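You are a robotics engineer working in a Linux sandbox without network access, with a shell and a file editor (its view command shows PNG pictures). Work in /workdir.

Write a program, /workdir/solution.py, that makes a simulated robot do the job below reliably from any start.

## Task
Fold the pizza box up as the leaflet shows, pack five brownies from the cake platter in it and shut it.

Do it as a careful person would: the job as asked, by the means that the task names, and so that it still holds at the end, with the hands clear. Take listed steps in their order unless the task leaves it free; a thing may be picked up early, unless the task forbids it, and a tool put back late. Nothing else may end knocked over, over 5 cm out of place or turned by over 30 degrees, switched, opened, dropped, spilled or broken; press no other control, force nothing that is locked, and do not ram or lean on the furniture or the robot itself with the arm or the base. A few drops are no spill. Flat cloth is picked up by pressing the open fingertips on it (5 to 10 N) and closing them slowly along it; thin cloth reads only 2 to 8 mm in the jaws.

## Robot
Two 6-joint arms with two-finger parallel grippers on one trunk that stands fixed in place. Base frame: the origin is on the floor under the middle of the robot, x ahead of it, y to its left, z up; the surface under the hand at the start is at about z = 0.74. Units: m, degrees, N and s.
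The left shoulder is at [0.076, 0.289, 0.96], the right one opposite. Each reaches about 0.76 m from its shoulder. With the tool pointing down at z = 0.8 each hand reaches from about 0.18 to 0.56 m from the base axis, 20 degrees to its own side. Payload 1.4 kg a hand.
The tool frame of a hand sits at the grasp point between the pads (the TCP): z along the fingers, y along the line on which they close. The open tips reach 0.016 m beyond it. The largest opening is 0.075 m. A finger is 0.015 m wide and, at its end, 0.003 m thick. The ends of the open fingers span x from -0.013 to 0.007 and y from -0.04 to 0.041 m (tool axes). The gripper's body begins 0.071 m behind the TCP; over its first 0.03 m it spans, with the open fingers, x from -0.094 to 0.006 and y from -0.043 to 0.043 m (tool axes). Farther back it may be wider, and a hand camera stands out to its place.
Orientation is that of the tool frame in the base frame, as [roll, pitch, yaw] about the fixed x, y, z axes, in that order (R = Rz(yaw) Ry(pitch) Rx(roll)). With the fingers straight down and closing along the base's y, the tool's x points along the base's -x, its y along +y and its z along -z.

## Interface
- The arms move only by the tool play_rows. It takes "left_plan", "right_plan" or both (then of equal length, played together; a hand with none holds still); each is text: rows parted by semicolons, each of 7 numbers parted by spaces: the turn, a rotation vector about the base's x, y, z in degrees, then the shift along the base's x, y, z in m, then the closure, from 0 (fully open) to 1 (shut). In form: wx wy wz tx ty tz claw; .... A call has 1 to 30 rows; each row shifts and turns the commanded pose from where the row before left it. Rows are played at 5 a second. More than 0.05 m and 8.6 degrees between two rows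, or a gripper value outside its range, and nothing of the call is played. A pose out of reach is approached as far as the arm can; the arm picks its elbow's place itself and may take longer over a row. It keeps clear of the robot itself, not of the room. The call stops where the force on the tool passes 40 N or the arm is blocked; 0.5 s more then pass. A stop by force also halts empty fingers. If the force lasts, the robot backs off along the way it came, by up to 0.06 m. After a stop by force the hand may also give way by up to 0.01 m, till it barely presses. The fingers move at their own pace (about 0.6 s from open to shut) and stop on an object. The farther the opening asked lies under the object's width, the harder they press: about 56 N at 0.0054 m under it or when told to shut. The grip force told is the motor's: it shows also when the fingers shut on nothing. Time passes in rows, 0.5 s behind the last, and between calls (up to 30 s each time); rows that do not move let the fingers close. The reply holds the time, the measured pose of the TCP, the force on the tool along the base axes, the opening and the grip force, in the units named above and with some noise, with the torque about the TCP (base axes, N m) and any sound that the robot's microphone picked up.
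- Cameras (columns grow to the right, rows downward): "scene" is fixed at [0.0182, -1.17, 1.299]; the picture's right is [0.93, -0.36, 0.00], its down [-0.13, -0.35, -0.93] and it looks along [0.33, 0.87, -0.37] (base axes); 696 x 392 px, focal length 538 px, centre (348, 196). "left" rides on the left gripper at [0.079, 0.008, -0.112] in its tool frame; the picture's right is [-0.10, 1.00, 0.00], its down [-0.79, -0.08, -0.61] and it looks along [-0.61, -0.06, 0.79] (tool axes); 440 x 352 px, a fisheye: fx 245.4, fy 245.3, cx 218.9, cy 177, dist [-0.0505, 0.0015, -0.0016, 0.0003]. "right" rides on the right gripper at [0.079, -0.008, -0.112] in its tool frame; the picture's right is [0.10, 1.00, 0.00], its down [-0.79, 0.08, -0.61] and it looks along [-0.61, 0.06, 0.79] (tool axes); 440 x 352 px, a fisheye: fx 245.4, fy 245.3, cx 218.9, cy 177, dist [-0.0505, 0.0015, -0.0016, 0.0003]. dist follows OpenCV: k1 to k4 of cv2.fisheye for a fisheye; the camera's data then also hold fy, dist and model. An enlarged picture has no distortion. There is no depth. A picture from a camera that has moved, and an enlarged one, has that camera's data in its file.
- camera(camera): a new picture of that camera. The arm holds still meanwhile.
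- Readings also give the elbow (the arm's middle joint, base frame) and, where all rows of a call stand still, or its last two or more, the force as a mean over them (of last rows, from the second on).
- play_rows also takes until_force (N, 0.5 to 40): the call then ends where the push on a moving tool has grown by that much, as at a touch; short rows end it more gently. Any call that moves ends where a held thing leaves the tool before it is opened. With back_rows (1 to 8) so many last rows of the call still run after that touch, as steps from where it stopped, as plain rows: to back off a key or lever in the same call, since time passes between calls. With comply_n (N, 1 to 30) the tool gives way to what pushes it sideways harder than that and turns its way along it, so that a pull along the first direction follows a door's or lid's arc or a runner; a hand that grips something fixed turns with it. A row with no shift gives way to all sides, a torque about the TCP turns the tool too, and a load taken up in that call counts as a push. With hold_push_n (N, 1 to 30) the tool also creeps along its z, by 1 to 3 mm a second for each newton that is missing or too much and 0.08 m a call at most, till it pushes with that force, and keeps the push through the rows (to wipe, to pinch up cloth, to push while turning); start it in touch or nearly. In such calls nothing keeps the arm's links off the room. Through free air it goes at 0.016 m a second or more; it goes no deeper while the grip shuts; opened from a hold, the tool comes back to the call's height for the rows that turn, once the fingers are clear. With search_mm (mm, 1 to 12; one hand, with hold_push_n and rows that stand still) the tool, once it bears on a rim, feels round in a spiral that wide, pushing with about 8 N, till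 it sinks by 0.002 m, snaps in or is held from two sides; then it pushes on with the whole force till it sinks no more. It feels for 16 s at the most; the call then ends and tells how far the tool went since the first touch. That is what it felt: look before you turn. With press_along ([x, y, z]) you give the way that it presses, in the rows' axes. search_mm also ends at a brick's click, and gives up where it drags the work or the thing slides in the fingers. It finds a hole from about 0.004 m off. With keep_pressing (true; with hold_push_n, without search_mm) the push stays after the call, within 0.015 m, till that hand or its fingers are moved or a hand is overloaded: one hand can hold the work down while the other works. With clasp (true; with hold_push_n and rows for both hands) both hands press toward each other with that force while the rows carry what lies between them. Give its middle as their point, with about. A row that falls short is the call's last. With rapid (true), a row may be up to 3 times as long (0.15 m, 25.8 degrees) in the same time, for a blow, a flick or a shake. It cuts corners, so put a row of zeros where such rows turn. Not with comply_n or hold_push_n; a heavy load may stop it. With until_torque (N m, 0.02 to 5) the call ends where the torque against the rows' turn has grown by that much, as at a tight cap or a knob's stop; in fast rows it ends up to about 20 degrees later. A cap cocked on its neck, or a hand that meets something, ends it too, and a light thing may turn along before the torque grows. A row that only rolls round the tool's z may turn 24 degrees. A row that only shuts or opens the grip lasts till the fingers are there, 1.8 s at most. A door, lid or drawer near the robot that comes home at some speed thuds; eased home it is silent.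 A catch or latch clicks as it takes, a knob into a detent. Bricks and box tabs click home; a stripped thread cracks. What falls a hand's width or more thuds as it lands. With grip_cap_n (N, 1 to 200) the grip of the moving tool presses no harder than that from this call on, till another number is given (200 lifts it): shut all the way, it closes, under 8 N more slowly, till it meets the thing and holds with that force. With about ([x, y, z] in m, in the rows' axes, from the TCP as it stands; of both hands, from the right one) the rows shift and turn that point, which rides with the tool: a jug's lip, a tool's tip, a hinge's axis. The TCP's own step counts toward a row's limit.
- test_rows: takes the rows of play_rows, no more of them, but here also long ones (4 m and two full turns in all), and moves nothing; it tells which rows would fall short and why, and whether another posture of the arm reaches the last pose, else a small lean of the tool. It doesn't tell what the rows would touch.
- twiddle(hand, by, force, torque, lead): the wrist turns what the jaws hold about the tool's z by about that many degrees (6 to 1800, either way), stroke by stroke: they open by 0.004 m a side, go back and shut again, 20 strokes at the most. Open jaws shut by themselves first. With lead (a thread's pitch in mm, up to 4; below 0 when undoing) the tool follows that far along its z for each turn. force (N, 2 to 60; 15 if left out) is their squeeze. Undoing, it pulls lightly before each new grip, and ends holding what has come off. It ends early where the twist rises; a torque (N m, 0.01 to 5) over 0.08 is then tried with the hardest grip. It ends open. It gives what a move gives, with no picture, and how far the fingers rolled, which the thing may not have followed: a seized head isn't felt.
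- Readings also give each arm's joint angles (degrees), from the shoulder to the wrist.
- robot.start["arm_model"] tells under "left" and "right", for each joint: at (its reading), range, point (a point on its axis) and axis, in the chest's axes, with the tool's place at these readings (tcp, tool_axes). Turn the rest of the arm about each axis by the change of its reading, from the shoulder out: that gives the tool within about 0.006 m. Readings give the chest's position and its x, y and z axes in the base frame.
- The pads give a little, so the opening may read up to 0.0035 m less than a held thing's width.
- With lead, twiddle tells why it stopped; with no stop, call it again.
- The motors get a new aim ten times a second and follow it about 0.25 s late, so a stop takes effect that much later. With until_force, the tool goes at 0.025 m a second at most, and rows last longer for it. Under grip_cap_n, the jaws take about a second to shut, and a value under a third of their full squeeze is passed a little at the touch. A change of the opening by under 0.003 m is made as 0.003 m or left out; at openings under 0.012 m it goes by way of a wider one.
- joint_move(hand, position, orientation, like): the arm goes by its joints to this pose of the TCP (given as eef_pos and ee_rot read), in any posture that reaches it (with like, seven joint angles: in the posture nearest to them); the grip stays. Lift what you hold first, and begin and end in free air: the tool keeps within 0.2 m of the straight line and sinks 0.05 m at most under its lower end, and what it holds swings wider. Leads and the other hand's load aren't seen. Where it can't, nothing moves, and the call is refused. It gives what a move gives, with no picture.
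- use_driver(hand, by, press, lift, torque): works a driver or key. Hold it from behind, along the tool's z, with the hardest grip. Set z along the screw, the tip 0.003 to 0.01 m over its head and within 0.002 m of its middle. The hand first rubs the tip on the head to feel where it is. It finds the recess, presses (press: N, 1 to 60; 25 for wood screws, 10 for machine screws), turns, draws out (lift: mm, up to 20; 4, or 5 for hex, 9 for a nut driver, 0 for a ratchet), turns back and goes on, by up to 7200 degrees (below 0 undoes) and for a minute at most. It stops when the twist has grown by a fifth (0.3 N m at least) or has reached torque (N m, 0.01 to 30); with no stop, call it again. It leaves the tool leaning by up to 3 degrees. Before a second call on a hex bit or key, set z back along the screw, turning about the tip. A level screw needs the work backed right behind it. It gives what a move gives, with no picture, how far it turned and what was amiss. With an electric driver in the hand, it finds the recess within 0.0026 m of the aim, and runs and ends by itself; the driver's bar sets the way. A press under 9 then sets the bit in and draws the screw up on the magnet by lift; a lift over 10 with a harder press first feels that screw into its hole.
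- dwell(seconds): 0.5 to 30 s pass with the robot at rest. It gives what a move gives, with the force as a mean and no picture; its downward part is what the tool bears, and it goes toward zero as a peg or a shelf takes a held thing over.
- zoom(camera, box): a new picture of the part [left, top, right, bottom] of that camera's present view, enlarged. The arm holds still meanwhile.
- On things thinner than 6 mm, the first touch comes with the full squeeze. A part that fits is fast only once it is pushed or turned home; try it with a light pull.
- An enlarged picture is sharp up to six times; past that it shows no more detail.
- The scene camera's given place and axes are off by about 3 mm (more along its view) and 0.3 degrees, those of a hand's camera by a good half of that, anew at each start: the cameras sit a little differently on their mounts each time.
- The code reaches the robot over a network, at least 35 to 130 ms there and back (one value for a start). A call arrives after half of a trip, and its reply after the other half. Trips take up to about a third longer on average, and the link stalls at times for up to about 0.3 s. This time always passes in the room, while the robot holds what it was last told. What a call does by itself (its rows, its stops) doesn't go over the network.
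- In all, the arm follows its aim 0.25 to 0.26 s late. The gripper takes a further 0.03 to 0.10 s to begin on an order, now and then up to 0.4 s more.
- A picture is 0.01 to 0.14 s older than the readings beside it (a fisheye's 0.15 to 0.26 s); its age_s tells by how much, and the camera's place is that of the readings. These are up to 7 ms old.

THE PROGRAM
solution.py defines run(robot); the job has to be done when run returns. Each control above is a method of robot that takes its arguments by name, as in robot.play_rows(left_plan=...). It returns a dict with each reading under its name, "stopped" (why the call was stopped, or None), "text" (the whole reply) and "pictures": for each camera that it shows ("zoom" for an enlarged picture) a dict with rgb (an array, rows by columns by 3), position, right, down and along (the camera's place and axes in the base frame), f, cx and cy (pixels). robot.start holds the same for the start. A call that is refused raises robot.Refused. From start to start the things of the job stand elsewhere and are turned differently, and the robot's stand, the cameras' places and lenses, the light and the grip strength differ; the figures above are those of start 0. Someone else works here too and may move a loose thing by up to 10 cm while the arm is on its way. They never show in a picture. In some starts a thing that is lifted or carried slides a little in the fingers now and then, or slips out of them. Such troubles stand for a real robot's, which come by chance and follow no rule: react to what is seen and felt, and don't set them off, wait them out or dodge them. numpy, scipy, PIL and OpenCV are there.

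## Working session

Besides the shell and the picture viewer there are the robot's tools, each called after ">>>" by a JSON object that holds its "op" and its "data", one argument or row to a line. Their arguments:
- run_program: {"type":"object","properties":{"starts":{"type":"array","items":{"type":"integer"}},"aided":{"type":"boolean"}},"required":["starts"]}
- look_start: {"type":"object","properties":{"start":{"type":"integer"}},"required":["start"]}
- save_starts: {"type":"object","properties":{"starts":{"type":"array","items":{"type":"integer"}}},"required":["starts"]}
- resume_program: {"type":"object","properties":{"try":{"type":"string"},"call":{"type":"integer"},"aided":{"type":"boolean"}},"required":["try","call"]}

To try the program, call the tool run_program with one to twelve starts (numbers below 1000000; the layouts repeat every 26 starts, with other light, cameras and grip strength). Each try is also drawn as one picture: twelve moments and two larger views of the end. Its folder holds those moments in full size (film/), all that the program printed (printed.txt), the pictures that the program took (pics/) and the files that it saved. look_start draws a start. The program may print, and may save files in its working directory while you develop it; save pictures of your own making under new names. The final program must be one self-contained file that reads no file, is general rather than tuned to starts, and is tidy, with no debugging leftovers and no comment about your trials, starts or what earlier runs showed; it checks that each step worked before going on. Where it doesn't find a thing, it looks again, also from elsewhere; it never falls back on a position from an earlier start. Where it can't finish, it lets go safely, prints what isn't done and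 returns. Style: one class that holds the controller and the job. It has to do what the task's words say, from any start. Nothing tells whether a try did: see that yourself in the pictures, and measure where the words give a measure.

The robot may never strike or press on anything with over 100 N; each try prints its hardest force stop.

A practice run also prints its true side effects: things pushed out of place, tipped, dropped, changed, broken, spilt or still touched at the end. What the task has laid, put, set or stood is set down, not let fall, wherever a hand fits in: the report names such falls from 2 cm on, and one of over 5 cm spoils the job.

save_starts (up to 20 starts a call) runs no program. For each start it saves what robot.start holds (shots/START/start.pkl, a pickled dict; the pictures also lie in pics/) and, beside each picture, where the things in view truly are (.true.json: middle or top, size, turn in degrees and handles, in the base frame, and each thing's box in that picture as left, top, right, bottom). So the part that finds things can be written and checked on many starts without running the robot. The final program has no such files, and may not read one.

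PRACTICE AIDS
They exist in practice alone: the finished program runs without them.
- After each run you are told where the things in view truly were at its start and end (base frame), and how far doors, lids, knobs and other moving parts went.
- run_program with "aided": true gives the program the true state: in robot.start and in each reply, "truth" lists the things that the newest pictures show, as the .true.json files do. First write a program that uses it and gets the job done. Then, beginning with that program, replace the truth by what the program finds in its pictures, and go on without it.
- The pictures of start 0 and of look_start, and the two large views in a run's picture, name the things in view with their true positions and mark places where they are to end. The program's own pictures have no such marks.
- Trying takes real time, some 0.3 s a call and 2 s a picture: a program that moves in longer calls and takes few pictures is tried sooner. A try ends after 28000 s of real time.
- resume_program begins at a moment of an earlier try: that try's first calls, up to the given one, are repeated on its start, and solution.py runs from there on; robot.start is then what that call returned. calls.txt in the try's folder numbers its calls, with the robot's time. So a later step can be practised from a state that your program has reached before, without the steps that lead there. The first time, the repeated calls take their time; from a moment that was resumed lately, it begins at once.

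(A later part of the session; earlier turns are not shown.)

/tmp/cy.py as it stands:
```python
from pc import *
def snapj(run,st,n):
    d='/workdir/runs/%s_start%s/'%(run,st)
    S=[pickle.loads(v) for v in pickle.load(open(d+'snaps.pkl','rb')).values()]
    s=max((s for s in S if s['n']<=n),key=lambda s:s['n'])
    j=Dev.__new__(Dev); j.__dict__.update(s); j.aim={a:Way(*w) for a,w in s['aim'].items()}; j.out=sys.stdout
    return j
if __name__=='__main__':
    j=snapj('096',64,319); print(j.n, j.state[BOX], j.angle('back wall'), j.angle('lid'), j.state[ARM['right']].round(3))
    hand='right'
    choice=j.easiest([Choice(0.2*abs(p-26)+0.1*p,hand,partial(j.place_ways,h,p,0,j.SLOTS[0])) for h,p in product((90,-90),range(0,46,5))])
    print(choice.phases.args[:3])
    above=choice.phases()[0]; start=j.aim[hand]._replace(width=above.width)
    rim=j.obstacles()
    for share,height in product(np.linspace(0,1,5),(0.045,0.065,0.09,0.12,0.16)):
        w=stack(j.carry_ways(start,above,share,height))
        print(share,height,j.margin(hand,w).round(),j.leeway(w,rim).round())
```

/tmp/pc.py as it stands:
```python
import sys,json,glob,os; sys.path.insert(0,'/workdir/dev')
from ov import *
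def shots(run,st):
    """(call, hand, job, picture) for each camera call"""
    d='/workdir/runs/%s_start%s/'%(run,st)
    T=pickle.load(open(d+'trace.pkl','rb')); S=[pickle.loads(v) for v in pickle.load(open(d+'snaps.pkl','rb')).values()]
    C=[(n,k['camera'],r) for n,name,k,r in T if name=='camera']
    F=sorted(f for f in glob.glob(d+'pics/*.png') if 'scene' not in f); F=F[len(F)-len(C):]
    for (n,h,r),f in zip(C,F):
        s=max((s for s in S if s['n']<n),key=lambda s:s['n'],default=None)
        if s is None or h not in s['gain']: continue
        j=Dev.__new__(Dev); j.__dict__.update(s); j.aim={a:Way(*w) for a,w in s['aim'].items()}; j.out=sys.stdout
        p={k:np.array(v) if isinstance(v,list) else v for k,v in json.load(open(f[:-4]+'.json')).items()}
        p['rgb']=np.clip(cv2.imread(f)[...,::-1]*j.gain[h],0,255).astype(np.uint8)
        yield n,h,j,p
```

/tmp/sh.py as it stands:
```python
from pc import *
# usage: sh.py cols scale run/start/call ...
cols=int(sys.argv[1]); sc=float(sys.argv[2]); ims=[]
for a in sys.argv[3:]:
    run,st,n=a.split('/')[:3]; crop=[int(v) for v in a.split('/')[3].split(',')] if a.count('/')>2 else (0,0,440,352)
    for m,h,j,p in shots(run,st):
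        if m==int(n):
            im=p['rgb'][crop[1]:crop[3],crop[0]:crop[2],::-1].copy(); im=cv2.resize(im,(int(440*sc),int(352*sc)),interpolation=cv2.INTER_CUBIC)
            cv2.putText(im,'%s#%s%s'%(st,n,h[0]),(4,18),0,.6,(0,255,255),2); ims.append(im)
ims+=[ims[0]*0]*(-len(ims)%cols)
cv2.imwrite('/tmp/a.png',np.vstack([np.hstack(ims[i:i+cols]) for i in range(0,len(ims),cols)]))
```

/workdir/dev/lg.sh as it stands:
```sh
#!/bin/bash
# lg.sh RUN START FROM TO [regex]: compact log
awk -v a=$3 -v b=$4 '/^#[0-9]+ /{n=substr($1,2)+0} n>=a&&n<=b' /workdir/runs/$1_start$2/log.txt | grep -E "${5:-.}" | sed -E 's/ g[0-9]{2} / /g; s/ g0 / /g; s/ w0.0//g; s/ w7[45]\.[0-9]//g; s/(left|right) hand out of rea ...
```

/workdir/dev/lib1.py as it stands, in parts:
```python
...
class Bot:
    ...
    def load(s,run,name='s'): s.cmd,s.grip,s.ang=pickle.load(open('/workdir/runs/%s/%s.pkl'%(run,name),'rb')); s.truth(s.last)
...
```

```bash
cd /workdir; W=190 dev/lg.sh 097 80 218 250 | cut -c1-190; W=170 dev/lg.sh 097 64 105 125 | cut -c1-170
```

```text
#218 raise_bac SEE r ok 0.85 123 est 355,163,0.4 FW~90(90)±2 WT~89(84)±3 IW~90(96)±3 BW~32(0)±2 fS~91(91)±2 fFE~89(90)±3 fBE~101(97)±3 nS~90(90)±2 nFE~90(90)±3 nBE~107(93)±5
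#219 present B347,307,-21.0 tilt14 IW=97 WT=83 |l -16,96,22 w8.8 F-1,-0,-1 
#220 hold_stil B346,308,-21.0 tilt14 |l -17,98,13 w8.8 F0,-0,2 
#221 peer |r 157,-323,181 F-2,-1,-1 
#222 peer SEE r ok 0.94 205 est 357,309,-22.1 FW~91(90)±2 WT~88(83)±3 IW~90(97)±3 BW~31(0)±2 L~-2(1)±2 fS~90(91)±2 fFE~89(90)±3 fBE~101(97)±3 nS~90(90)±2 nFE~89(90)±3 nBE~94(93)±4
#223 twist |r 122,-279,105 w65.9 F1,-0,1 
#224 twist |r 123,-279,100 w2.1 F-1,0,-0 
#226 twist B345,308,-21.0 tilt15 fW=157 FL=-17 L=-8 |r 66,-285,100 w2.9 F2,1,1 
#227 twist B345,309,-21.0 tilt15 FL=-6 fW=92 |r 84,-310,193 w25.0 F-1,-1,-2 
#228 stand_bac B344,309,-21.0 tilt15 |r 82,-434,174 F-1,0,0 
#229 present B346,261,-9.0 tilt13 |l -17,98,22 w8.8 F1,1,-2 
#230 hold_stil B345,258,-9.0 tilt13 |l -19,97,12 w8.8 F-0,1,2 
#231 peer B344,257,-9.0 tilt13 nW=1 |r -151,-313,201 F1,-1,-1 
#232 peer SEE r ok 0.92 253 est 363,254,-9.9 FW~90(90)±2 WT~87(83)±3 IW~91(98)±4 BW~30(0)±2 L~-2(-8)±2 FL~-0(-6)±0 fS~90(91)±1 fFE~87(90)±3 fBE~101(97)±4 fW~95(92)±7 nS~88(90)±1 nFE~88(90)±3
#233 twist L=-2 |r -121,-275,112 w65.5 F0,-0,1 
#234 twist B345,257,-9.0 tilt13 nW=10 |r -120,-273,107 w8.0 g8 F-0,-1,-0 
#235 twist nW=-0 |r -149,-332,158 w72.8 F1,1,0 
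#236 peer |r -152,-317,195 w72.8 F-0,-1,-1 
#237 peer SEE r ok 0.93 270 est 365,254,-9.9 FW~90(90)±2 WT~86(83)±3 IW~91(98)±4 BW~32(0)±2 FL~-0(-6)±0 fS~90(91)±1 fFE~86(90)±3 fBE~101(97)±4 fW~95(92)±7 nS~88(90)±1 nFE~87(90)±3 nBE~95(93)
#238 twist B344,257,-9.0 tilt13 L=-1 |r -122,-269,121 w65.8 F-1,-1,0 
#239 twist B345,257,-8.0 tilt13 nW=7 |r -122,-268,118 w8.7 g5 F-1,-1,1 
#240 twist B345,256,-8.0 tilt13 nW=1 |r -149,-324,170 w72.7 F1,0,-0 
#241 peer |r -151,-308,205 w72.7 F-0,-1,-1 
#242 peer SEE r ok 0.91 278 est 366,254,-9.9 FW~90(90)±2 WT~84(83)±3 IW~92(98)±4 BW~33(0)±1 FL~-0(-6)±0 fS~90(91)±1 fFE~86(90)±3 fBE~101(97)±4 fW~95(92)±8 nS~88(90)±1 nFE~87(90)±3 nBE~95(93)
#243 twist |r -120,-268,124 w65.5 F-0,-0,1 
#244 twist B346,256,-8.0 tilt13 nW=14 |r -120,-268,119 w6.5 F-0,-2,-0 
#245 twist nW=-1 |r -149,-321,173 w72.5 F0,-0,-1 
GIVEUP the near wing cannot be gripped
MARK stop #245 nS=90 nBE=93 nFE=90 FW=90 WT=83 fBE=97 FL=-6 IW=98 fW=92 fS=91 fFE=90
#246 retire |r -149,-321,173 w72.5 F0,0,-1 
#247 retire |r -149,-333,220 w72.5 F1,-1,-2 
#248 park |r 53,-734,43 w72.5 F-1,0,-1 
#249 leave_box B354,259,-9.0 WT=81 IW=98 |l -20,95,74 w39.7 F-0,-1,-0 
#250 park |l -101,182,224 F1,1,-0 
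MARK end #250 nS=90 nBE=93 nFE=90 FW=90 WT=81 fBE=97 FL=-6 IW=98 fW=92 fS=91 fFE=90
#105 flatten_s SEE r ok 0.95 156 est 358,2,1.4 fS~92(93)±2 fFE~-38(-40)±2 fBE~-39(-40)±1 nS~92(86)±3 nFE~-12(-12)±1 nBE~-14(-12)±2
MARK stage3 #105 nBE=-12 nFE=-12 fFE=-40 nS=86 fS=93 fBE=-40
PLAN arrange s10 - r far back ear 12
#106 arrange |r 119,-106,107 F-3,-0,0 
#107 arrange SEE r ok 0.84 134 anew est 379,12,0.5 fS~94(93)±1 fFE~-38(-40)±2 fBE~-41(-40)±1 nS~92(86)±3 nFE~-12(-12)±1 nBE~-14(-12)±2
#108 fold_ear |r 133,-101,88 F-3,-1,-0 
#109 fold_ear |r 131,-102,83 F0,-0,0 
#110 fold_ear |r 127,-102,80 F1,1,1 
#112 fold_ear fBE=172 fS=83 |r 65,-71,31 F-4,-4,2 
#113 fold_ear fBE=102 |r 39,-113,105 F-0,1,-1 
#114 fold_ear SEE r ok 0.98 143 est 365,7,0.7 fS~83(83)±1 fFE~-39(-40)±2 fBE~102(102)±3 nS~92(86)±3 nFE~-12(-12)±1 nBE~-14(-12)±2
PLAN arrange s12 - r near back ear 0
#115 arrange |r -132,-117,120 F0,0,0 
#116 arrange SEE r ok 0.95 247 est 363,6,1.2 fS~83(83)±1 fFE~-39(-40)±2 fBE~102(102)±3 nS~92(86)±3 nFE~-12(-12)±1 nBE~-14(-12)±1
#117 fold_ear |r -133,-116,81 F-1,-1,1 
#118 fold_ear |r -132,-115,77 F0,0,1 
#120 fold_ear B383,21,1.0 nBE=143 nS=82 fS=84 |r -79,-59,37 F-0,-1,1 
#121 fold_ear nBE=83 |r -40,-113,108 F1,0,0 
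#122 fold_ear SEE r ok 0.97 190 est 359,11,-1.3 fS~84(84)±1 fFE~-39(-40)±2 fBE~102(101)±4 nS~94(82)±4 nFE~-12(-12)±1 nBE~86(83)±3
#123 let_go |l -22,78,99 F-0,-0,-0 
PLAN arrange s10 - l far front ear 12
#124 park |r -46,-457,227 F0,-1,-1 
#125 arrange |l 130,105,111 F-3,1,-1 
```

```bash
cd /workdir; python3 - <<'E'
import pickle
T=pickle.load(open('runs/097_start80/trace.pkl','rb'))
for i,(n,name,k,r) in enumerate(T):
    if n in (224,234,239,244):
        print(n,T[i-1][3]['time_s'],r['time_s'],r['right_grip_width'],r['right_gripper_force'],{a:b for a,b in k.items() if 'plan' not in a}); print(k['right_plan'].replace(';','\n')); print(r['text'].split('chest axes')[1][55:])
E
for d in runs/09[567]_*; do echo -n "${d:5} "; grep " twist:" $d/log.txt | grep -o "w[0-9.]* g[0-9]*" | awk '{w=substr($1,2)+0; if (w<20) printf "%s/%s ",$1,$2}'; echo; done | cut -c1-200; grep -n "def layers" -A8 src/*.py
```

```text
224 451.5 453.4 0.0021 49.6 {'grip_cap_n': 200}
0.37163 0.36888 0.00916 0.00130 -0.00161 0.00023 0.56667
0.07296 -0.04285 0.06152 0.00099 0.00000 -0.00036 0.56667
0.02529 -0.01637 0.02051 0.00034 0.00001 -0.00011 0.89167
0.00000 -0.00000 0.00000 0.00000 0.00000 -0.00000 1.00000
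0.00000 -0.00000 0.00000 0.00000 0.00000 -0.00000 1.00000
tops so far: 4, the hardest at 45 N
234 481.4 488.5 0.008 8.4 {'grip_cap_n': 200}
0.43404 -0.01914 0.02899 0.00065 0.00300 0.00230 0.56667
0.01790 0.02016 0.02163 0.00031 0.00070 -0.00007 0.56667
0.00598 0.00670 0.00721 0.00010 0.00023 -0.00002 0.89167
0.00000 0.00000 0.00000 0.00000 0.00000 -0.00000 1.00000
0.00000 0.00000 0.00000 0.00000 0.00000 -0.00000 1.00000
tops so far: 4, the hardest at 45 N
239 495.7 502.3 0.0087 5.1 {'grip_cap_n': 200}
0.01092 0.03835 -0.01918 0.00057 0.00037 -0.00063 0.56667
0.00421 0.02856 -0.01468 0.00043 0.00026 -0.00047 0.56667
0.00140 0.00952 -0.00490 0.00014 0.00009 -0.00016 0.89167
0.00000 0.00000 -0.00000 0.00000 0.00000 -0.00000 1.00000
0.00000 0.00000 -0.00000 0.00000 0.00000 -0.00000 1.00000
tops so far: 4, the hardest at 45 N
244 509.9 516.7 0.0065 11.7 {'grip_cap_n': 200}
0.35871 0.24915 -0.35996 0.00002 0.00202 0.00059 0.56667
-0.00316 0.08154 -0.03803 0.00003 0.00087 -0.00033 0.56667
-0.00213 0.02731 -0.01265 0.00001 0.00029 -0.00011 0.89167
-0.00000 0.00000 -0.00000 0.00000 0.00000 -0.00000 1.00000
-0.00000 0.00000 -0.00000 0.00000 0.00000 -0.00000 1.00000
tops so far: 4, the hardest at 45 N
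095_start52 w1.9/g56 w2.7/g56 w2.3/g24 w3.0/g56 w2.3/g35 w2.3/g34 
095_start53 w2.0/g56 w2.4/g55 w2.4/g24 w3.4/g56 w2.0/g56 w2.0/g56 
095_start54 w2.2/g50 w2.9/g51 w2.2/g50 w2.9/g50 w2.2/g31 w2.2/g31 
095_start55 w2.0/g58 w2.5/g58 w2.5/g27 w3.2/g58 w2.0/g58 w2.0/g58 
095_start56 w2.2/g53 w2.5/g53 w2.5/g23 w2.9/g54 w2.2/g53 w2.2/g53 
095_start57 w2.1/g50 w2.6/g49 w2.5/g24 w2.9/g50 w2.1/g50 w2.1/g50 
095_start58 w1.9/g60 w2.3/g60 w2.3/g26 w2.7/g60 w1.9/g60 w1.9/g60 
095_start59 w1.9/g54 w2.8/g54 w2.5/g24 w3.1/g54 w1.9/g54 w2.2/g54 
095_start60 w2.2/g55 w2.6/g55 w7.2/g9 w2.4/g25 w3.1/g54 w2.2/g55 w2.2/g55 
095_start61 w2.1/g60 w2.3/g60 w8.5/g7 w2.3/g37 w2.3/g37 w3.2/g44 w2.1/g59 w2.1/g60 
095_start62 w2.0/g56 w2.5/g56 w2.1/g56 w2.9/g56 w2.1/g56 w2.1/g56 
095_start63 
096_start64 w2.0/g51 w2.4/g51 w2.4/g20 w3.6/g51 w2.0/g51 w2.0/g51 
096_start65 w2.1/g55 w2.8/g55 w2.4/g23 w3.2/g26 w2.1/g56 w2.1/g55 
096_start66 w1.9/g58 w2.7/g58 w2.3/g58 w2.3/g58 w2.7/g58 w1.9/g58 w1.9/g57 
096_start67 w1.9/g53 w2.6/g54 w2.6/g24 w3.0/g54 w2.4/g28 w2.4/g28 
096_start68 w2.0/g60 w2.4/g60 w2.4/g23 w3.1/g59 w2.0/g60 w2.0/g60 
096_start69 w1.9/g56 w2.7/g56 w2.4/g24 w3.4/g56 w1.9/g56 w1.9/g56 
096_start70 w2.2/g54 w2.4/g54 w8.6/g6 w2.4/g24 w3.3/g54 w2.0/g54 w2.2/g54 
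096_start71 w2.1/g57 w2.5/g57 w2.1/g57 w2.5/g57 w2.1/g57 w2.1/g57 
096_start73 w1.9/g56 w2.5/g56 w2.5/g28 w2.8/g56 w2.2/g35 w2.2/g35 
096_start74 w2.0/g60 w2.5/g60 w2.5/g27 w2.7/g60 w2.0/g60 w2.0/g60 
096_start75 w2.3/g50 w2.7/g50 w2.7/g22 w3.0/g50 w2.3/g32 w2.3/g32 
096_start76 w1.9/g60 w2.4/g60 w2.2/g33 w2.2/g33 w2.2/g60 w2.1/g46 w2.1/g46 
097_start61 w2.3/g60 w2.3/g60 w7.1/g13 w2.3/g32 w2.3/g32 w2.3/g60 w2.1/g60 w2.1/g60 
097_start63 w1.9/g53 w2.5/g53 w2.2/g53 w2.8/g53 w1.9/g53 w2.2/g53 
097_start64 w2.4/g52 w2.0/g51 w2.8/g22 w3.2/g24 w2.0/g51 w2.0/g51 
097_start68 w2.0/g60 w2.4/g60 w2.4/g24 w3.1/g60 w2.0/g60 w2.0/g60 
097_start71 w2.1/g57 w2.5/g57 w2.5/g24 w2.9/g57 w2.1/g57 w2.1/g57 
097_start77 w1.9/g50 w3.2/g50 w2.6/g22 w3.4/g50 w2.2/g50 w2.1/g50 
097_start78 w1.9/g56 w2.4/g56 w0.0/g43 w2.4/g24 w3.0/g56 w2.4/g34 w2.4/g34 
097_start79 w2.0/g56 w2.5/g56 w0.0/g43 w0.0/g43 w2.5/g25 w3.4/g56 w2.2/g56 w2.2/g56 
097_start80 w2.1/g50 w2.9/g50 w8.0/g8 w8.7/g5 w6.5/g12 
097_start81 w2.0/g58 w2.6/g58 w2.0/g58 w2.6/g58 w2.3/g36 w2.3/g36 
097_start82 
097_start84 w2.0/g60 w2.4/g59 w2.2/g32 w2.2/g32 w2.7/g60 w2.0/g60 w2.0/g60 
src/e_two.py:108:    def layers(self, hand):
src/e_two.py-109-        """How many layers of card a hand's shut jaws hold."""
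src/e_two.py-110-        return np.searchsorted([0.001, 0.0036, 0.009], self.width(hand))
src/e_two.py-111-
src/e_two.py-112-    def twist_side(self, side, then):
src/e_two.py-113-        """Grip a side, turn it over so far that it springs back upright, and leave the box ready for what comes then."""
src/e_two.py-114-        places, effort = self.places()
src/e_two.py-115-        grips = [grip for grip in self.side_choices(self.grip_phases, side) if self.plan([grip])[0] > -8] or self.side_choices(self.grip_phases, side)
src/e_two.py-116-        twists = [grip._replace(phases=partial(self.twist_side_phases, *grip.phases.args)) for grip in grips]
```

```bash
cd /workdir; W=200 dev/lg.sh 097 82 17 75 | cut -c1-175
```

```text
#17 survey SEE r ok 0.99 199 anew est 483,175,-4.9 
#18 overhead |r -130,-275,144 F0,1,1 
#19 survey SEE r ok 0.96 184 est 483,175,-4.7 
#20 overhead |r -106,-217,83 F-2,-2,-0 
#21 survey SEE r ok 0.96 151 est 483,176,-4.2 
MARK stage1 #21 
EDGES table 0.283 platter 0.633 loose [[ 263.8 193.9 -12. 6.8]
 [ 178.4 51.9 0. 6.5]
 [ 653.9 -113.3 0. 6.5]
 [ 669. 41. 0. 8.7]
 [ 668.8 -36.7 0. 8. ]
 [ 669.6 120.2 0. 8.6]
 [ 673.2 197.4 0. 8.5]]
PLAN arrange s1 - l near side 0 [90. 0. 0.]
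#22 park |r -135,-638,223 F1,-0,1 
#23 arrange |l -118,-2,88 F-1,-1,-0 
#24 arrange SEE l ok 0.79 103 est 482,174,-3.9 
#25 pinch |l -116,0,15 F0,0,0 
#26 pinch |l -118,0,4 F-1,1,17 
#27 pinch |l -119,0,2 F0,0,23 
#28 pinch |l -120,1,2 F6,0,20 
#29 pinch B472,183,-3.0 |l -120,2,2 w68.1 F-1,0,23 
#30 pinch B476,182,-3.0 nS=20 |l -108,4,20 w44.1 F-2,0,21 
#31 pinch |l -116,1,89 F1,1,0 
#32 park |l -199,263,223 F1,-0,-0 
#33 overhead |r -37,-461,234 F-2,-0,-2 OOR 4 0.013
#34 overhead |r -93,-257,213 F-1,-1,-1 OOR 4 0.023
#35 overhead |r -111,-218,206 F-2,-3,-1 OOR 4 0.021
MISS r 80
#36 pinch SEE r ok 0.98 265 est 484,176,-3.9 nS~18(20)±2
PLAN twist_sid s-1 [376. 0. -14.] r near side 0 [90. 25. 0.]
PLAN arrange s16 - r near side 0 [90. 25. 0.]
#37 arrange |r -125,-4,91 F-1,-2,-0 
#38 arrange SEE r ok 0.94 117 est 484,176,-3.6 nS~18(20)±1
#39 grip_side |r -116,5,52 F1,2,-1 
#40 grip_side |r -118,2,49 F-1,-2,1 
#41 grip_side |r -120,-1,45 F-2,-3,-1 
#42 grip_side |r -118,4,15 F0,-0,-0 
#43 grip_side B484,183,-4.0 nS=38 |r -116,1,17 w27.6 F-3,-0,10 
#44 grip_side B484,187,-3.0 nS=89 |r -92,4,38 w2.1 F-1,-3,13 
#45 grip_side B483,186,-3.0 tilt1 |r -94,1,41 w2.1 F-2,-2,2 
PLAN take_alon s-1 [376. 0. -14.] r near side 0 [90. 25. 0.]
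#46 slide B375,12,-12.0 tilt1 |r -190,-161,42 w2.1 F0,2,-1 
#47 twist_sid B380,17,-13.0 tilt5 nS=143 nBE=-12 BW=1 nFE=-12 fS=5 |r -64,7,34 w2.4 F-1,-0,3 
#48 twist_sid B376,9,-13.0 tilt1 nS=90 nBE=-1 nFE=-1 BW=-2 FW=1 fS=1 |r -95,4,43 w2.0 F2,1,-0 
PLAN take_alon s8 [364. 0. 0.] r far side -0.07 [90. 0. 0.]
#49 slide B358,9,0.0 tilt1 |r -107,-22,43 w2.0 F0,2,-0 
#50 release B358,9,0.0 nS=76 BW=0 |r -99,4,130 w30.0 F1,-1,-1 
#51 twist_sid SEE r ok 0.96 141 est 361,7,-1.1 nS~75(76)±1 nFE~-2(-1)±2 nBE~-5(-1)±4
PLAN arrange s11 - l far side 0.07 [-90. 0. 0.]
#52 park fW=1 |r -51,-452,228 F0,0,-1 
#53 arrange fFE=1 |l 114,71,90 F-1,1,0 
#54 arrange SEE l ok 0.53 78 est 361,2,-1.1 nS~75(76)±1 nBE~-5(-1)±4
#55 pinch |l 117,70,19 F-1,1,1 
#56 pinch |l 117,70,15 F0,-0,0 
#57 pinch |l 116,70,4 F0,-0,17 
#58 pinch |l 116,73,4 g1 F-1,1,23 
#59 pinch B359,9,0.0 |l 116,72,3 F-7,1,23 
#60 pinch B361,9,0.0 |l 117,70,4 w68.8 F1,-1,23 
#61 pinch B360,8,0.0 fS=14 |l 104,69,20 w45.5 F3,-1,11 
#62 pinch B359,9,0.0 |l 113,72,88 F-2,2,0 
#63 pinch SEE l FAIL 0.43 63 anew est 361,2,-1.1 fS~7(14)±5 nS~75(76)±2 nBE~-5(-1)±4
#64 overhead |l -79,93,209 F1,-1,1 
#65 pinch SEE l FAIL 0.24 61 anew est 361,2,-1.1 fS~7(14)±5 nS~75(76)±2 nBE~-5(-1)±4
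#66 overhead |l -67,246,213 F0,-1,0 
#67 pinch SEE l FAIL 0.09 14 anew est 361,2,-1.1 fS~7(14)±5 nS~75(76)±2 nBE~-5(-1)±4
#68 overhead |l -62,2,182 F-1,2,-1 
#69 pinch SEE l FAIL 0.34 86 anew est 361,2,-1.1 fS~7(14)±5 nS~75(76)±2 nBE~-5(-1)±4
#70 overhead |l 34,199,180 F1,-1,-1 
#71 pinch SEE l FAIL 0.06 11 anew est 361,2,-1.1 fS~7(14)±5 nS~75(76)±2 nBE~-5(-1)±4
GIVEUP the box is not to be seen
MARK stop #71 nS=76 fS=14
#72 retire |l 34,199,181 F1,-1,0 |r -51,-448,231 F-0,0,-0 
#73 park |l -67,447,222 F1,1,0 
MARK end #73 nS=76 fS=14
```

```bash
cd /workdir; sed -n '1,/def behind/p' src/e_two.py
```

```text
    # ------------------------------------------------------------ lifting a panel off the table

    def pinch_way(self, hinge, along, tool, lean=0.0, width=None, press=0, up=0.0, squeeze=0.0):
        """The jaws are astride of a panel that lies nearly flat, with the inner fingertip on the panel's parent."""
        panel, (breadth, span, _) = PANELS[hinge], PINCH[hinge]
        width, inset = width or min(span + 0.012, OPEN), span - breadth * cos(self.angle(hinge))
        spot = panel.hinge + along * np.abs(cross(panel.outward, Z)) - inset * panel.outward + (CARD + up) * Z
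        return self.way(spot, turn(cross(panel.outward, Z), lean) @ tool, width - squeeze,
                        TIP - np.sign(tool[:, 1] @ panel.outward) * (width / 2 + 0.001) * Y,
                        -press * (Z + 0.1 * (lean > 3) * panel.outward))

    def pinch_phases(self, hinge, along, tool):
        """Waypoints to come over a flat panel, to press beside its crease, and to come away after leaning over."""
        at, (_, span, lean) = partial(self.pinch_way, hinge, along, tool), PINCH[hinge]
        return [[at(up=0.085), at(up=0.012)], [at(up=up) for up in (0.008, 0.004, 0)] + [at(press=press) for press in (4, 9, 14)],
                [at(lean, span, 7)], [at(lean, press=3), at(lean, up=0.006), at(17, up=0.03), at(up=0.085)]]

    def pinch(self, choice):
        """Lift a panel's edge: catch it with the outer fingertip, and lean the hand over on the inner one.
        Tells whether the edge stayed in the jaws."""
        hand, (above, down, ease, away), (hinge, _, tool) = choice.hand, choice.phases(), choice.phases.args
        at, rest, (breadth, span, lean) = partial(self.pinch_way, *choice.phases.args), self.angle(hinge), PINCH[hinge]
        press, crease = 22, cross(PANELS[hinge].outward, Z)
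        self.settle({hand: above[1:]}, 0.0025)
        self.move({hand: down}, still=1)
        tilt = -2.2 * 0.07 / span - np.degrees(self.in_box(hand, TIP)[1][2, 1]) * np.sign(tool[:, 1] @ PANELS[hinge].outward)
        self.move({hand: [at(tilt / 2, press=14), at(tilt, press=15), at(tilt, press=19), at(tilt, press=press)]})
        for _ in range(4):                                 # tilt on till the outer finger, too, bears on the table
            if self.reading[hand + '_ft_torque'] @ self.box_frame()[1] @ crease < -0.29 * span * self.reading[hand + '_contact_force'][2]:
                tilt -= 1.1
                self.move({hand: [at(tilt, press=press)]})
        self.move({hand: [at(tilt, span, press, squeeze=0.013 if hinge in SIDES else 0.005)]}, still=2, grip_cap_n=14)
        inset, share = self.width(hand) - breadth * cos(rest), np.linspace(0, 1, 10)[1:]
        height = np.minimum(breadth * sin(rest) + inset * sin(lean * share), 0.8 * breadth)
        widths, squeezes = inset * cos(lean * share) + np.sqrt(breadth ** 2 - height ** 2), 0.008 + 0.012 * share
        self.move({hand: [at(lean * part, width, press, squeeze=squeeze) for part, width, squeeze in zip(share, widths, squeezes)]},
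                  step=0.05, still=15, grip_cap_n=14)
        held = self.reading[hand + '_gripper_force'] > 6 if hinge in SIDES else self.width(hand) > widths[-1] - squeezes[-1] + 0.005
        self.settle({hand: ease + away}, 0.03, grip_cap_n=200)
        self.disturb(0.004, 1.5)
        if hinge == 'near side' and not held:              # its angle hardly shows from straight above
            hand = 'right'
            self.overhead(hand, max(self.state[BOX][0] - 0.13, 0.28), 0.13 - self.state[BOX][1], 0.22, 0, -6)
            self.expect(hinge, rest + 12, 16)
        else:
            self.expect(hinge, *((max(rest + 3, 19), 3) if held else (max(rest, 7), 4.9)))
        self.look(hand)
        return held

    # ------------------------------------------------------------ the sides

    @staticmethod
    def side_choices(phases, side, pitches=(0, 12, 25)):
        """Ways to work on a side: with either hand, somewhere along it, the tool leaning toward the hand's own side."""
        return [Choice(15 * abs(along) + 0.08 * pitch + (yaw == 90 * SIDE[hand]), hand,
                       partial(phases, side, along, turn(X, -SIDE[hand] * pitch) @ attitude(yaw)))
                for hand, along, yaw, pitch in product(HANDS, (0, 0.035, -0.035, 0.07, -0.07), (90, -90), pitches)]

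    def side_way(self, side, along, tool, angle, depth, moment=0, press=2):
        """The shut jaws hold a side at an angle, their tips so far from its crease."""
        panel = PANELS[side]
        swing = turn(cross(panel.outward, Z), angle - 90)
        way = self.way(panel.hinge + along * Y + CARD / 2 * Z + depth * swing[:, 2], swing @ tool, 0, force=-press * Z)
        return way._replace(wrench=way.wrench + np.r_[NONE, moment * self.box_frame()[1] @ cross(panel.outward, Z)])

    def grip_phases(self, side, along, tool):
        """Waypoints to come astride of a side whose edge is off the table, and to shut the jaws, which stands it up."""
        panel, rest = PANELS[side], self.angle(side)
        edge, height = SIDE_HEIGHT * cos(rest) + 0.01, np.clip(SIDE_HEIGHT * sin(rest) - 0.019, 0.004, 0.02)
        bear = np.interp(rest, (30, 60), (6, 0))

        def at(share, up=0.0, press=0):
            width = share * min(edge + 0.02, OPEN)
            return self.way(panel.hinge + along * Y + (0.003 + share * (edge - 0.003)) * panel.outward + (height + up) * Z,
                            turn(cross(Z, panel.outward), 4 * share) @ tool, width,
                            TIP + np.sign(tool[:, 1] @ panel.outward) * width / 2 * Y, -press * Z)

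        return [[at(1, 0.09), at(1, 0.04), at(1)], [at(share, press=bear) for share in np.linspace(7 / 8, 0, 8)]
                + [self.side_way(side, along, tool, 90, height + 0.004, press=bear)]]

    def twist_side_phases(self, side, along, tool, depth=0.02):
        """Waypoints to turn a gripped side over till its ears meet the floor, and to stand it up again."""
        at = partial(self.side_way, side, along, tool, depth=depth)
        return [[at(angle, moment=np.interp(angle, (90, 125, 150), (0.1, 0.25, 0.5))) for angle in np.linspace(90, 150, 7)],
                [at(angle) for angle in (130, 110, 90)]]

    def grip_side(self, choice):
        """Take hold of a side and tell whether that worked."""
        hand, (above, shut) = choice.hand, choice.phases()
        self.settle({hand: above[1:2]}, 0.003)
        self.move({hand: above[2:]}, step=0.02, still=1)
        self.move({hand: shut[:-1]}, grip_cap_n=30)
        self.move({hand: shut[-1:]}, still=2, grip_cap_n=200)
        self.disturb(0.006, 2)
        if self.layers(hand) == 1:
            self.aim[hand] = self.side_way(*choice.phases.args, 90, self.depth(hand))._replace(wrench=shut[-1].wrench)
            self.move({hand: [self.side_way(*choice.phases.args, 90, self.depth(hand))]})
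            return True
        self.release(hand)
        self.expect(choice.phases.args[0], self.angle(choice.phases.args[0]) + 10, 12)
        return False

    def depth(self, hand):
        """How far the fingertips are over the crease of the upright side that they grip."""
        return self.in_box(hand, TIP)[0][2] - CARD / 2

    def layers(self, hand):
        """How many layers of card a hand's shut jaws hold."""
        return np.searchsorted([0.001, 0.0036, 0.009], self.width(hand))

    def twist_side(self, side, then):
        """Grip a side, turn it over so far that it springs back upright, and leave the box ready for what comes then."""
        places, effort = self.places()
        grips = [grip for grip in self.side_choices(self.grip_phases, side) if self.plan([grip])[0] > -8] or self.side_choices(self.grip_phases, side)
        twists = [grip._replace(phases=partial(self.twist_side_phases, *grip.phases.args)) for grip in grips]
        twist = self.plan(twists, places, effort)[1]
        grip = self.arrange([grips[twists.index(twist)]._replace(cost=-8)])
        if self.grip_side(grip):
            depth = self.depth(grip.hand)
            self.take_along(grip.hand, [twist])
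            over, back = twist.phases(depth=depth)
            self.move({grip.hand: over}, still=3)
            self.move({grip.hand: back}, still=1)
            self.expect(side, 80, 4)
            if self.layers(grip.hand) == 1:
                self.take_along(grip.hand, then)
            else:
                self.expect(side, 65, 18)
            self.release(grip.hand)
            for ear in EARS:
                if PANELS[ear].parent == side:
                    self.expect(ear, -5, 4)
        self.look(grip.hand)

    def fold_sides(self):
        """The side comes first whose edge is best within reach, and that lets the other one be brought there."""
        sides = SIDES[::1 if self.table_edge < 0.205 else -1]
        pinches = [self.side_choices(self.pinch_phases, side, (0,)) for side in sides]
        for side, choices, then in zip(sides, pinches, (pinches[1], self.wall_choices())):
            for _ in range(12):
                if self.angle(side) < 16:
                    self.pinch(self.arrange(choices))
                elif self.angle(side) < 71:
                    self.twist_side(side, then)
            if self.angle(side) < 66:
                raise GiveUp('the %s does not stay up' % side)

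    # ------------------------------------------------------------ the ears

    def posed(self, name, angles):
        """Rotation and shift that take a panel from the flat blank into the box frame, with some hinges at these angles."""
        folds = self.state[FOLDS].copy()
        folds[[HINGES.index(hinge) for hinge in angles]] = np.radians(list(angles.values()))
        return (part[NAMES.index(name)] for part in fold_blank(folds))

    def behind(self, hinge, angle, tool, lever, off, push, along=0):
```

```bash
cd /tmp; python3 sh.py 4 0.8 097/82/24 097/82/54 097/82/63 097/82/65 097/82/67 097/82/69 097/82/71 097/82/51; cd /workdir; W=200 dev/lg.sh 097 82 1 17 | cut -c1-175; python3 - <<'E'
import sys; sys.path.insert(0,'/tmp')
from cy import *
print(snapj('097',82,60).gain)
E
```

```text
#2 park B474,182,-3.0 |r -140,-622,224 F0,-1,-0 
#3 overhead |l -201,-53,205 F0,1,1 
#5 survey SEE l FAIL 0.54 110 anew est 485,160,-4.0 
#6 overhead |l -201,-74,204 F-0,0,0 
#7 survey SEE l FAIL 0.56 116 anew est 485,160,-4.0 
#8 overhead |l -189,74,215 F2,-1,1 
#9 survey SEE l ok 0.85 142 anew est 483,170,-7.3 
#10 overhead |l -159,48,145 F1,0,1 
#11 survey SEE l ok 0.66 128 est 478,167,-7.6 
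#12 overhead |l -111,-60,84 F-1,1,0 
#13 survey SEE l ok 0.63 83 est 482,171,-5.6 
#14 park |l -206,258,223 F0,0,-0 
#15 overhead |r -182,-223,202 F-1,-2,-2 
#17 survey SEE r ok 0.99 199 anew est 483,175,-4.9 
{'right': array([1., 1., 1.]), 'left': array([0.9, 0.8, 0.7])}
```

View /tmp/a.png

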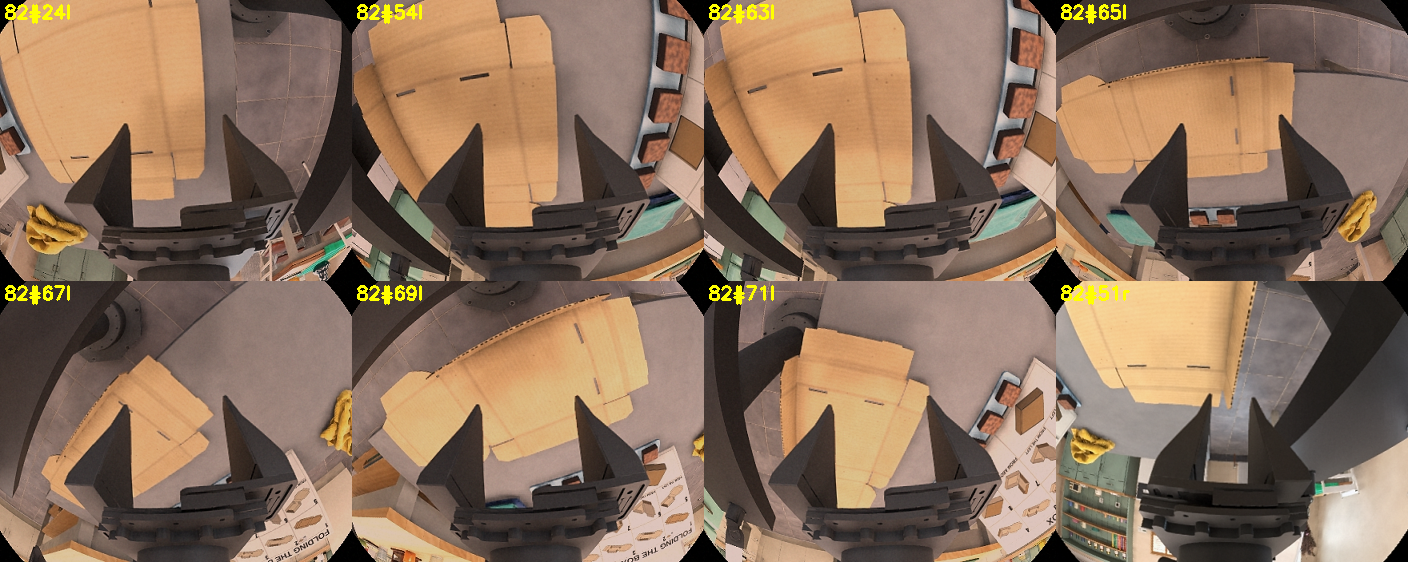

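```bash
cd /workdir; sed -n '216,375p' src/a_head.py
```

```text
SIDE_HEIGHT = 0.0516
# The panels that are pinched off the table: their breadth, the span of the jaws, and how far the hand leans over.
PINCH = {'far side': (SIDE_HEIGHT, 0.07, 35), 'near side': (SIDE_HEIGHT, 0.07, 35), 'inner wall': (0.0482, 0.055, 29)}
WALL = ('front wall', 'wall top', 'inner wall')
SET = 25                                                   # rows that a crease is held for, so that it takes a set
SIDE_PUSH = 158, 13                                        # how far and how hard the sides are pushed
EAR_PUSH = {'back': 164, 'front': 128}                     # how far the ears are pushed; they spring back about half way
# The roll of the front wall, in steps: a fingertip's y and z, the tool's lean, the opening, the push and the lift that it
# takes, and which finger it is. Lengths are in mm.
WALL_X = -48
COME = (222, 60, 40, 0), (220, 10, 40, 0)
HOOK = ((218, 3, 40, 0), (218, 3, 40, 0, 0, -2), (217, 3, 40, 0, 0, -2), (214, 3, 40, 0, 1, -1), (198, 5, 40, 0, 2.5),
        (187, 24, 20, 0, 2.5), (172, 40, -3, 0, 2, -0.5), (154, 54, -15, 0, 2, -0.5), (135, 62, -20, 0, 2, -1),
        (118, 65, -20, 0, 2, -1.3))
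ASIDE = (125, 88, -15, 0), (160, 88, 10, 30)
DUCK = (200, 85, 20, 0), (200, 45, 40, 0), (175, 12, 45, 0)
RAISE = ((154, 13, 45, 0, 0.5, 1), (145, 26, 45, 0, 1.5, 2.5), (133, 38, 45, 0, 3, 2.5), (115, 43, 45, 0, 4, 1),
         (102, 43, 45, 0, 4.5, 0))
SHIFT = (152, 40, 45, 0), (160, 64, 45, 40)
OVER = (135, 68, 45, 55, 1), (108, 76, 45, 55, 2), (82, 76, 45, 55, 2.5, -0.2)
PRESS = (75, 54, 25, 55, -2, -17),
HOLD = (107, 36, 25, 42, 0, -17, 1), (103, 36, 25, 42, 9, -9, 1)
EASE = (103, 36, 45, 42, 9, -3.5, 1),
FOLD = (103, 36, 25, 42, 9, -4, 1), (103, 29, -2, 34, 8, -9, 1)
DESCEND = (64, 19, 7, 28, -1.2, -2.6),
MOVED_BY = np.array([[hangs_on(name, hinge) for hinge in HINGES] for name in NAMES])
RIM_PANEL, RIM_POINT, RIM_ALONG, RIM_OUT = make_rim()
STENCILS = make_stencils()


def fold_blank(angles):
    """Rotation and shift that take each panel from the flat blank into the box frame, for hinge angles in rad."""
    turns, shifts = [np.eye(3)], [CARD / 2 * Z]
    for name, angle in zip(HINGES, angles):
        panel = PANELS[name]
        parent = NAMES.index(panel.parent)
        local = spin(angle * cross(panel.outward, Z))
        turns.append(turns[parent] @ local)
        shifts.append(shifts[parent] + turns[parent] @ (panel.hinge - local @ panel.hinge))
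    return np.array(turns), np.array(shifts)


def cast(shape, origin, rays):
    """How far along each ray the first panel is met, in units of the ray's length; inf where there is none."""
    nearest = np.full(len(rays), np.inf)
    for stencil, rotation, shift in zip(STENCILS, *shape):
        start, way = (origin - shift) @ rotation, rays @ rotation
        reach = -start[2] / np.where(np.abs(way[:, 2]) < 1e-9, 1e-9, way[:, 2])
        cell = np.clip((start[:2] + reach[:, None] * way[:, :2]) * 1000 + 400.5, 0, 799).astype(int)
        nearest = np.where(stencil[cell[:, 1], cell[:, 0]] & (reach > 0), np.minimum(nearest, reach), nearest)
    return nearest


def outline_from(shape, eye):
    """The edge points that are seen from eye: panel number, place, direction along the edge, and whether the
    surroundings rather than more card lie behind them."""
    turns, shifts = shape[0][RIM_PANEL], shape[1][RIM_PANEL]
    point, along, out = (np.einsum('nij,nj->ni', turns, v) for v in (RIM_POINT, RIM_ALONG, RIM_OUT))
    point, normal = point + shifts, turns[:, :, 2]
    aside = cross(along, point - eye)
    aside *= (np.where((aside * out).sum(1) < 0, -1, 1) / np.linalg.norm(aside, axis=1))[:, None]
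    distance = np.linalg.norm(point - eye, axis=1)
    margin = (0.001 + distance * 0.012)[:, None] * aside
    outside, inside = (cast(shape, eye, point + k * margin - eye) for k in (1, -1))
    gap = 0.012 / distance
    seen = (outside > 1 + gap) & (inside > 1 - gap) & np.isfinite(inside)
    point = point + CARD / 2 * np.sign((aside * normal).sum(1))[:, None] * normal
    return RIM_PANEL[seen], point[seen], aside[seen], along[seen], np.isinf(outside[seen])


# ---------------------------------------------------------------- pictures

def project(picture, points):
    """Pixels of points that are given in the axes of a fisheye camera."""
    radius = np.hypot(points[..., 0], points[..., 1]) + 1e-12
    angle = np.arctan2(radius, points[..., 2])
    scale = angle * np.polyval([*picture['dist'][::-1], 1], angle ** 2) / radius
    return np.stack([picture['f'] * points[..., 0] * scale + picture['cx'],
                     picture['fy'] * points[..., 1] * scale + picture['cy']], -1)


def sample(image, pixels):
    return map_coordinates(image, [pixels[..., 1], pixels[..., 0]], order=1, cval=0)


def colour_planes(rgb):
    """Red minus blue, the same as a share of both, and brightness."""
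    smooth = cv2.GaussianBlur(rgb.astype(np.float32), (0, 0), 0.7)
    red, blue = smooth[..., 0], smooth[..., 2]
    return red - blue, (red - blue) / (red + blue + 8), smooth.max(2)


def find_edges(planes, pixels, normals, reach):
    """Look along each normal for the step from card to its surroundings: offset, found, and open to view."""
    steps = np.arange(-reach - 3, reach + 3.01, 0.5)
    lines = pixels[:, None] + steps[:, None] * normals[:, None]
    tint, warmth, light = (sample(plane, lines) for plane in planes)
    drop = tint[:, 4:-8] - tint[:, 8:-4]
    valid = (warmth[:, :-12] > 0.14) & (warmth[:, 12:] < 0.12) & (light[:, 12:] > BLACK)
    best = (drop * valid * (1 - 0.3 * np.abs(steps[6:-6]) / reach)).argmax(1)
    rows, inner = np.arange(len(best)), np.clip(best, 1, drop.shape[1] - 2)
    before, peak, after = (drop[rows, inner + k] for k in (-1, 0, 1))
    offset = steps[inner + 6] + 0.5 * np.clip(0.5 * (before - after) / np.minimum(before - 2 * peak + after, -1e-3), -1, 1)
    middle = len(steps) // 2
    clear = (light[:, middle + 6] > DARK) & ((light[:, middle - 6] > DARK) | (warmth[:, middle - 6] > 0.14))
    return offset, valid[rows, inner] & (peak > 10) & (best == inner), clear


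def find_fingertip(planes, pixel):
    """Apex of the dark finger that ends near pixel, or None unless it stands out against card all round."""
    left, top = np.round(pixel).astype(int) - 14
    _, warmth, light = (cv2.resize(plane[top:top + 28, left:left + 28], None, fx=4, fy=4) for plane in planes)
    ground, finger = np.median(light[:16]), np.percentile(light[-16:], 10)
    dark = light < (ground + finger) / 2
    if ground < finger + 60 or dark[:16].any() or np.mean(warmth[~dark] > 0.14) < 0.93:
        return None
    labels = cv2.connectedComponents(dark.astype(np.uint8))[1]
    rows, columns = np.nonzero(labels == np.bincount(labels[dark]).argmax())
    return vec(left + (columns[rows < rows.min() + 4].mean() + 0.5) / 4 - 0.5, top + rows.min() / 4 - 0.5)


def find_cake(rgb):
    """Where a picture shows a brownie's top, which is redder than card and lighter than the brownie's sides."""
    red, green, blue = np.moveaxis(cv2.GaussianBlur(rgb.astype(np.float32), (0, 0), 1), -1, 0)
    brown = (red - blue > 0.14 * (red + blue)) & (green - blue < 0.44 * (red - blue))
    lightest = cv2.dilate(cv2.blur(red * brown, (5, 5)), np.ones((25, 25)))
    return (brown & (red > np.clip(0.62 * lightest, 38, 70))).astype(np.float32)


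def find_squares(mask, side):
    """Squares of this side in a mask: row, column, turn in degrees, and how well each stands out (1 at the best)."""
    half = side
    inside = np.abs(np.indices((2 * half + 1,) * 2) - half).max(0) / (side / 2)
    template = (np.clip((1 - inside) * side / 2 + 0.5, 0, 1) * 2 - (inside < 1.3)).astype(np.float32) / side ** 2
    yaws = np.arange(-42, 46, 3)
    scores = np.array([cv2.filter2D(mask, -1, cv2.warpAffine(template, cv2.getRotationMatrix2D((half, half), float(yaw), 1),
                                                             template.shape)) for yaw in yaws])
    best, found = scores.max(0), []
    while best.max() > 0.45:
        row, column = np.unravel_index(best.argmax(), best.shape)
        peak = np.maximum(best - best.max() + 0.04, 0) * (np.abs(np.indices(best.shape).T - (row, column)).max(-1).T < side / 3)
        found.append((*center_of_mass(peak), yaws[scores[:, row, column].argmax()], best.max()))
        cv2.circle(best, (int(column), int(row)), int(0.85 * side), 0, -1)
    return np.reshape(found, (-1, 4))


BLACK, DARK = 22, 60
CARD_COLOUR = vec(220, 181, 127)
BROWNIE = vec(0.048, 0.048, 0.02)
PLATTER = 0.007                     # how high the brownies lie on it
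WORK_DEPTH = 0.35                   # of the free strip of table in front of the platter

# The estimator's state. Per arm: joint offsets, sag per N m, shift of its root, shift and turn of its camera.
ARM = {'left': slice(0, 21), 'right': slice(21, 42)}
ARM_SPREAD = np.r_[np.radians([2, 2, 2, 4, 3, 3]), 0, 0.002, 0.002, 0.008, 0.008, 0.004, [0.006] * 3, [0.002] * 3, [0.004] * 3]
BOX = slice(42, 45)                 # x, y and yaw of the box frame
FOLDS = slice(45, 59)               # the hinges' angles
WOBBLE = slice(59, 65)              # what the arm's model misses in a single picture
TILT = 65                           # how far the box is tipped on its front edge
WOBBLE_SPREAD = np.r_[[0.001] * 3, [0.004] * 3]
```

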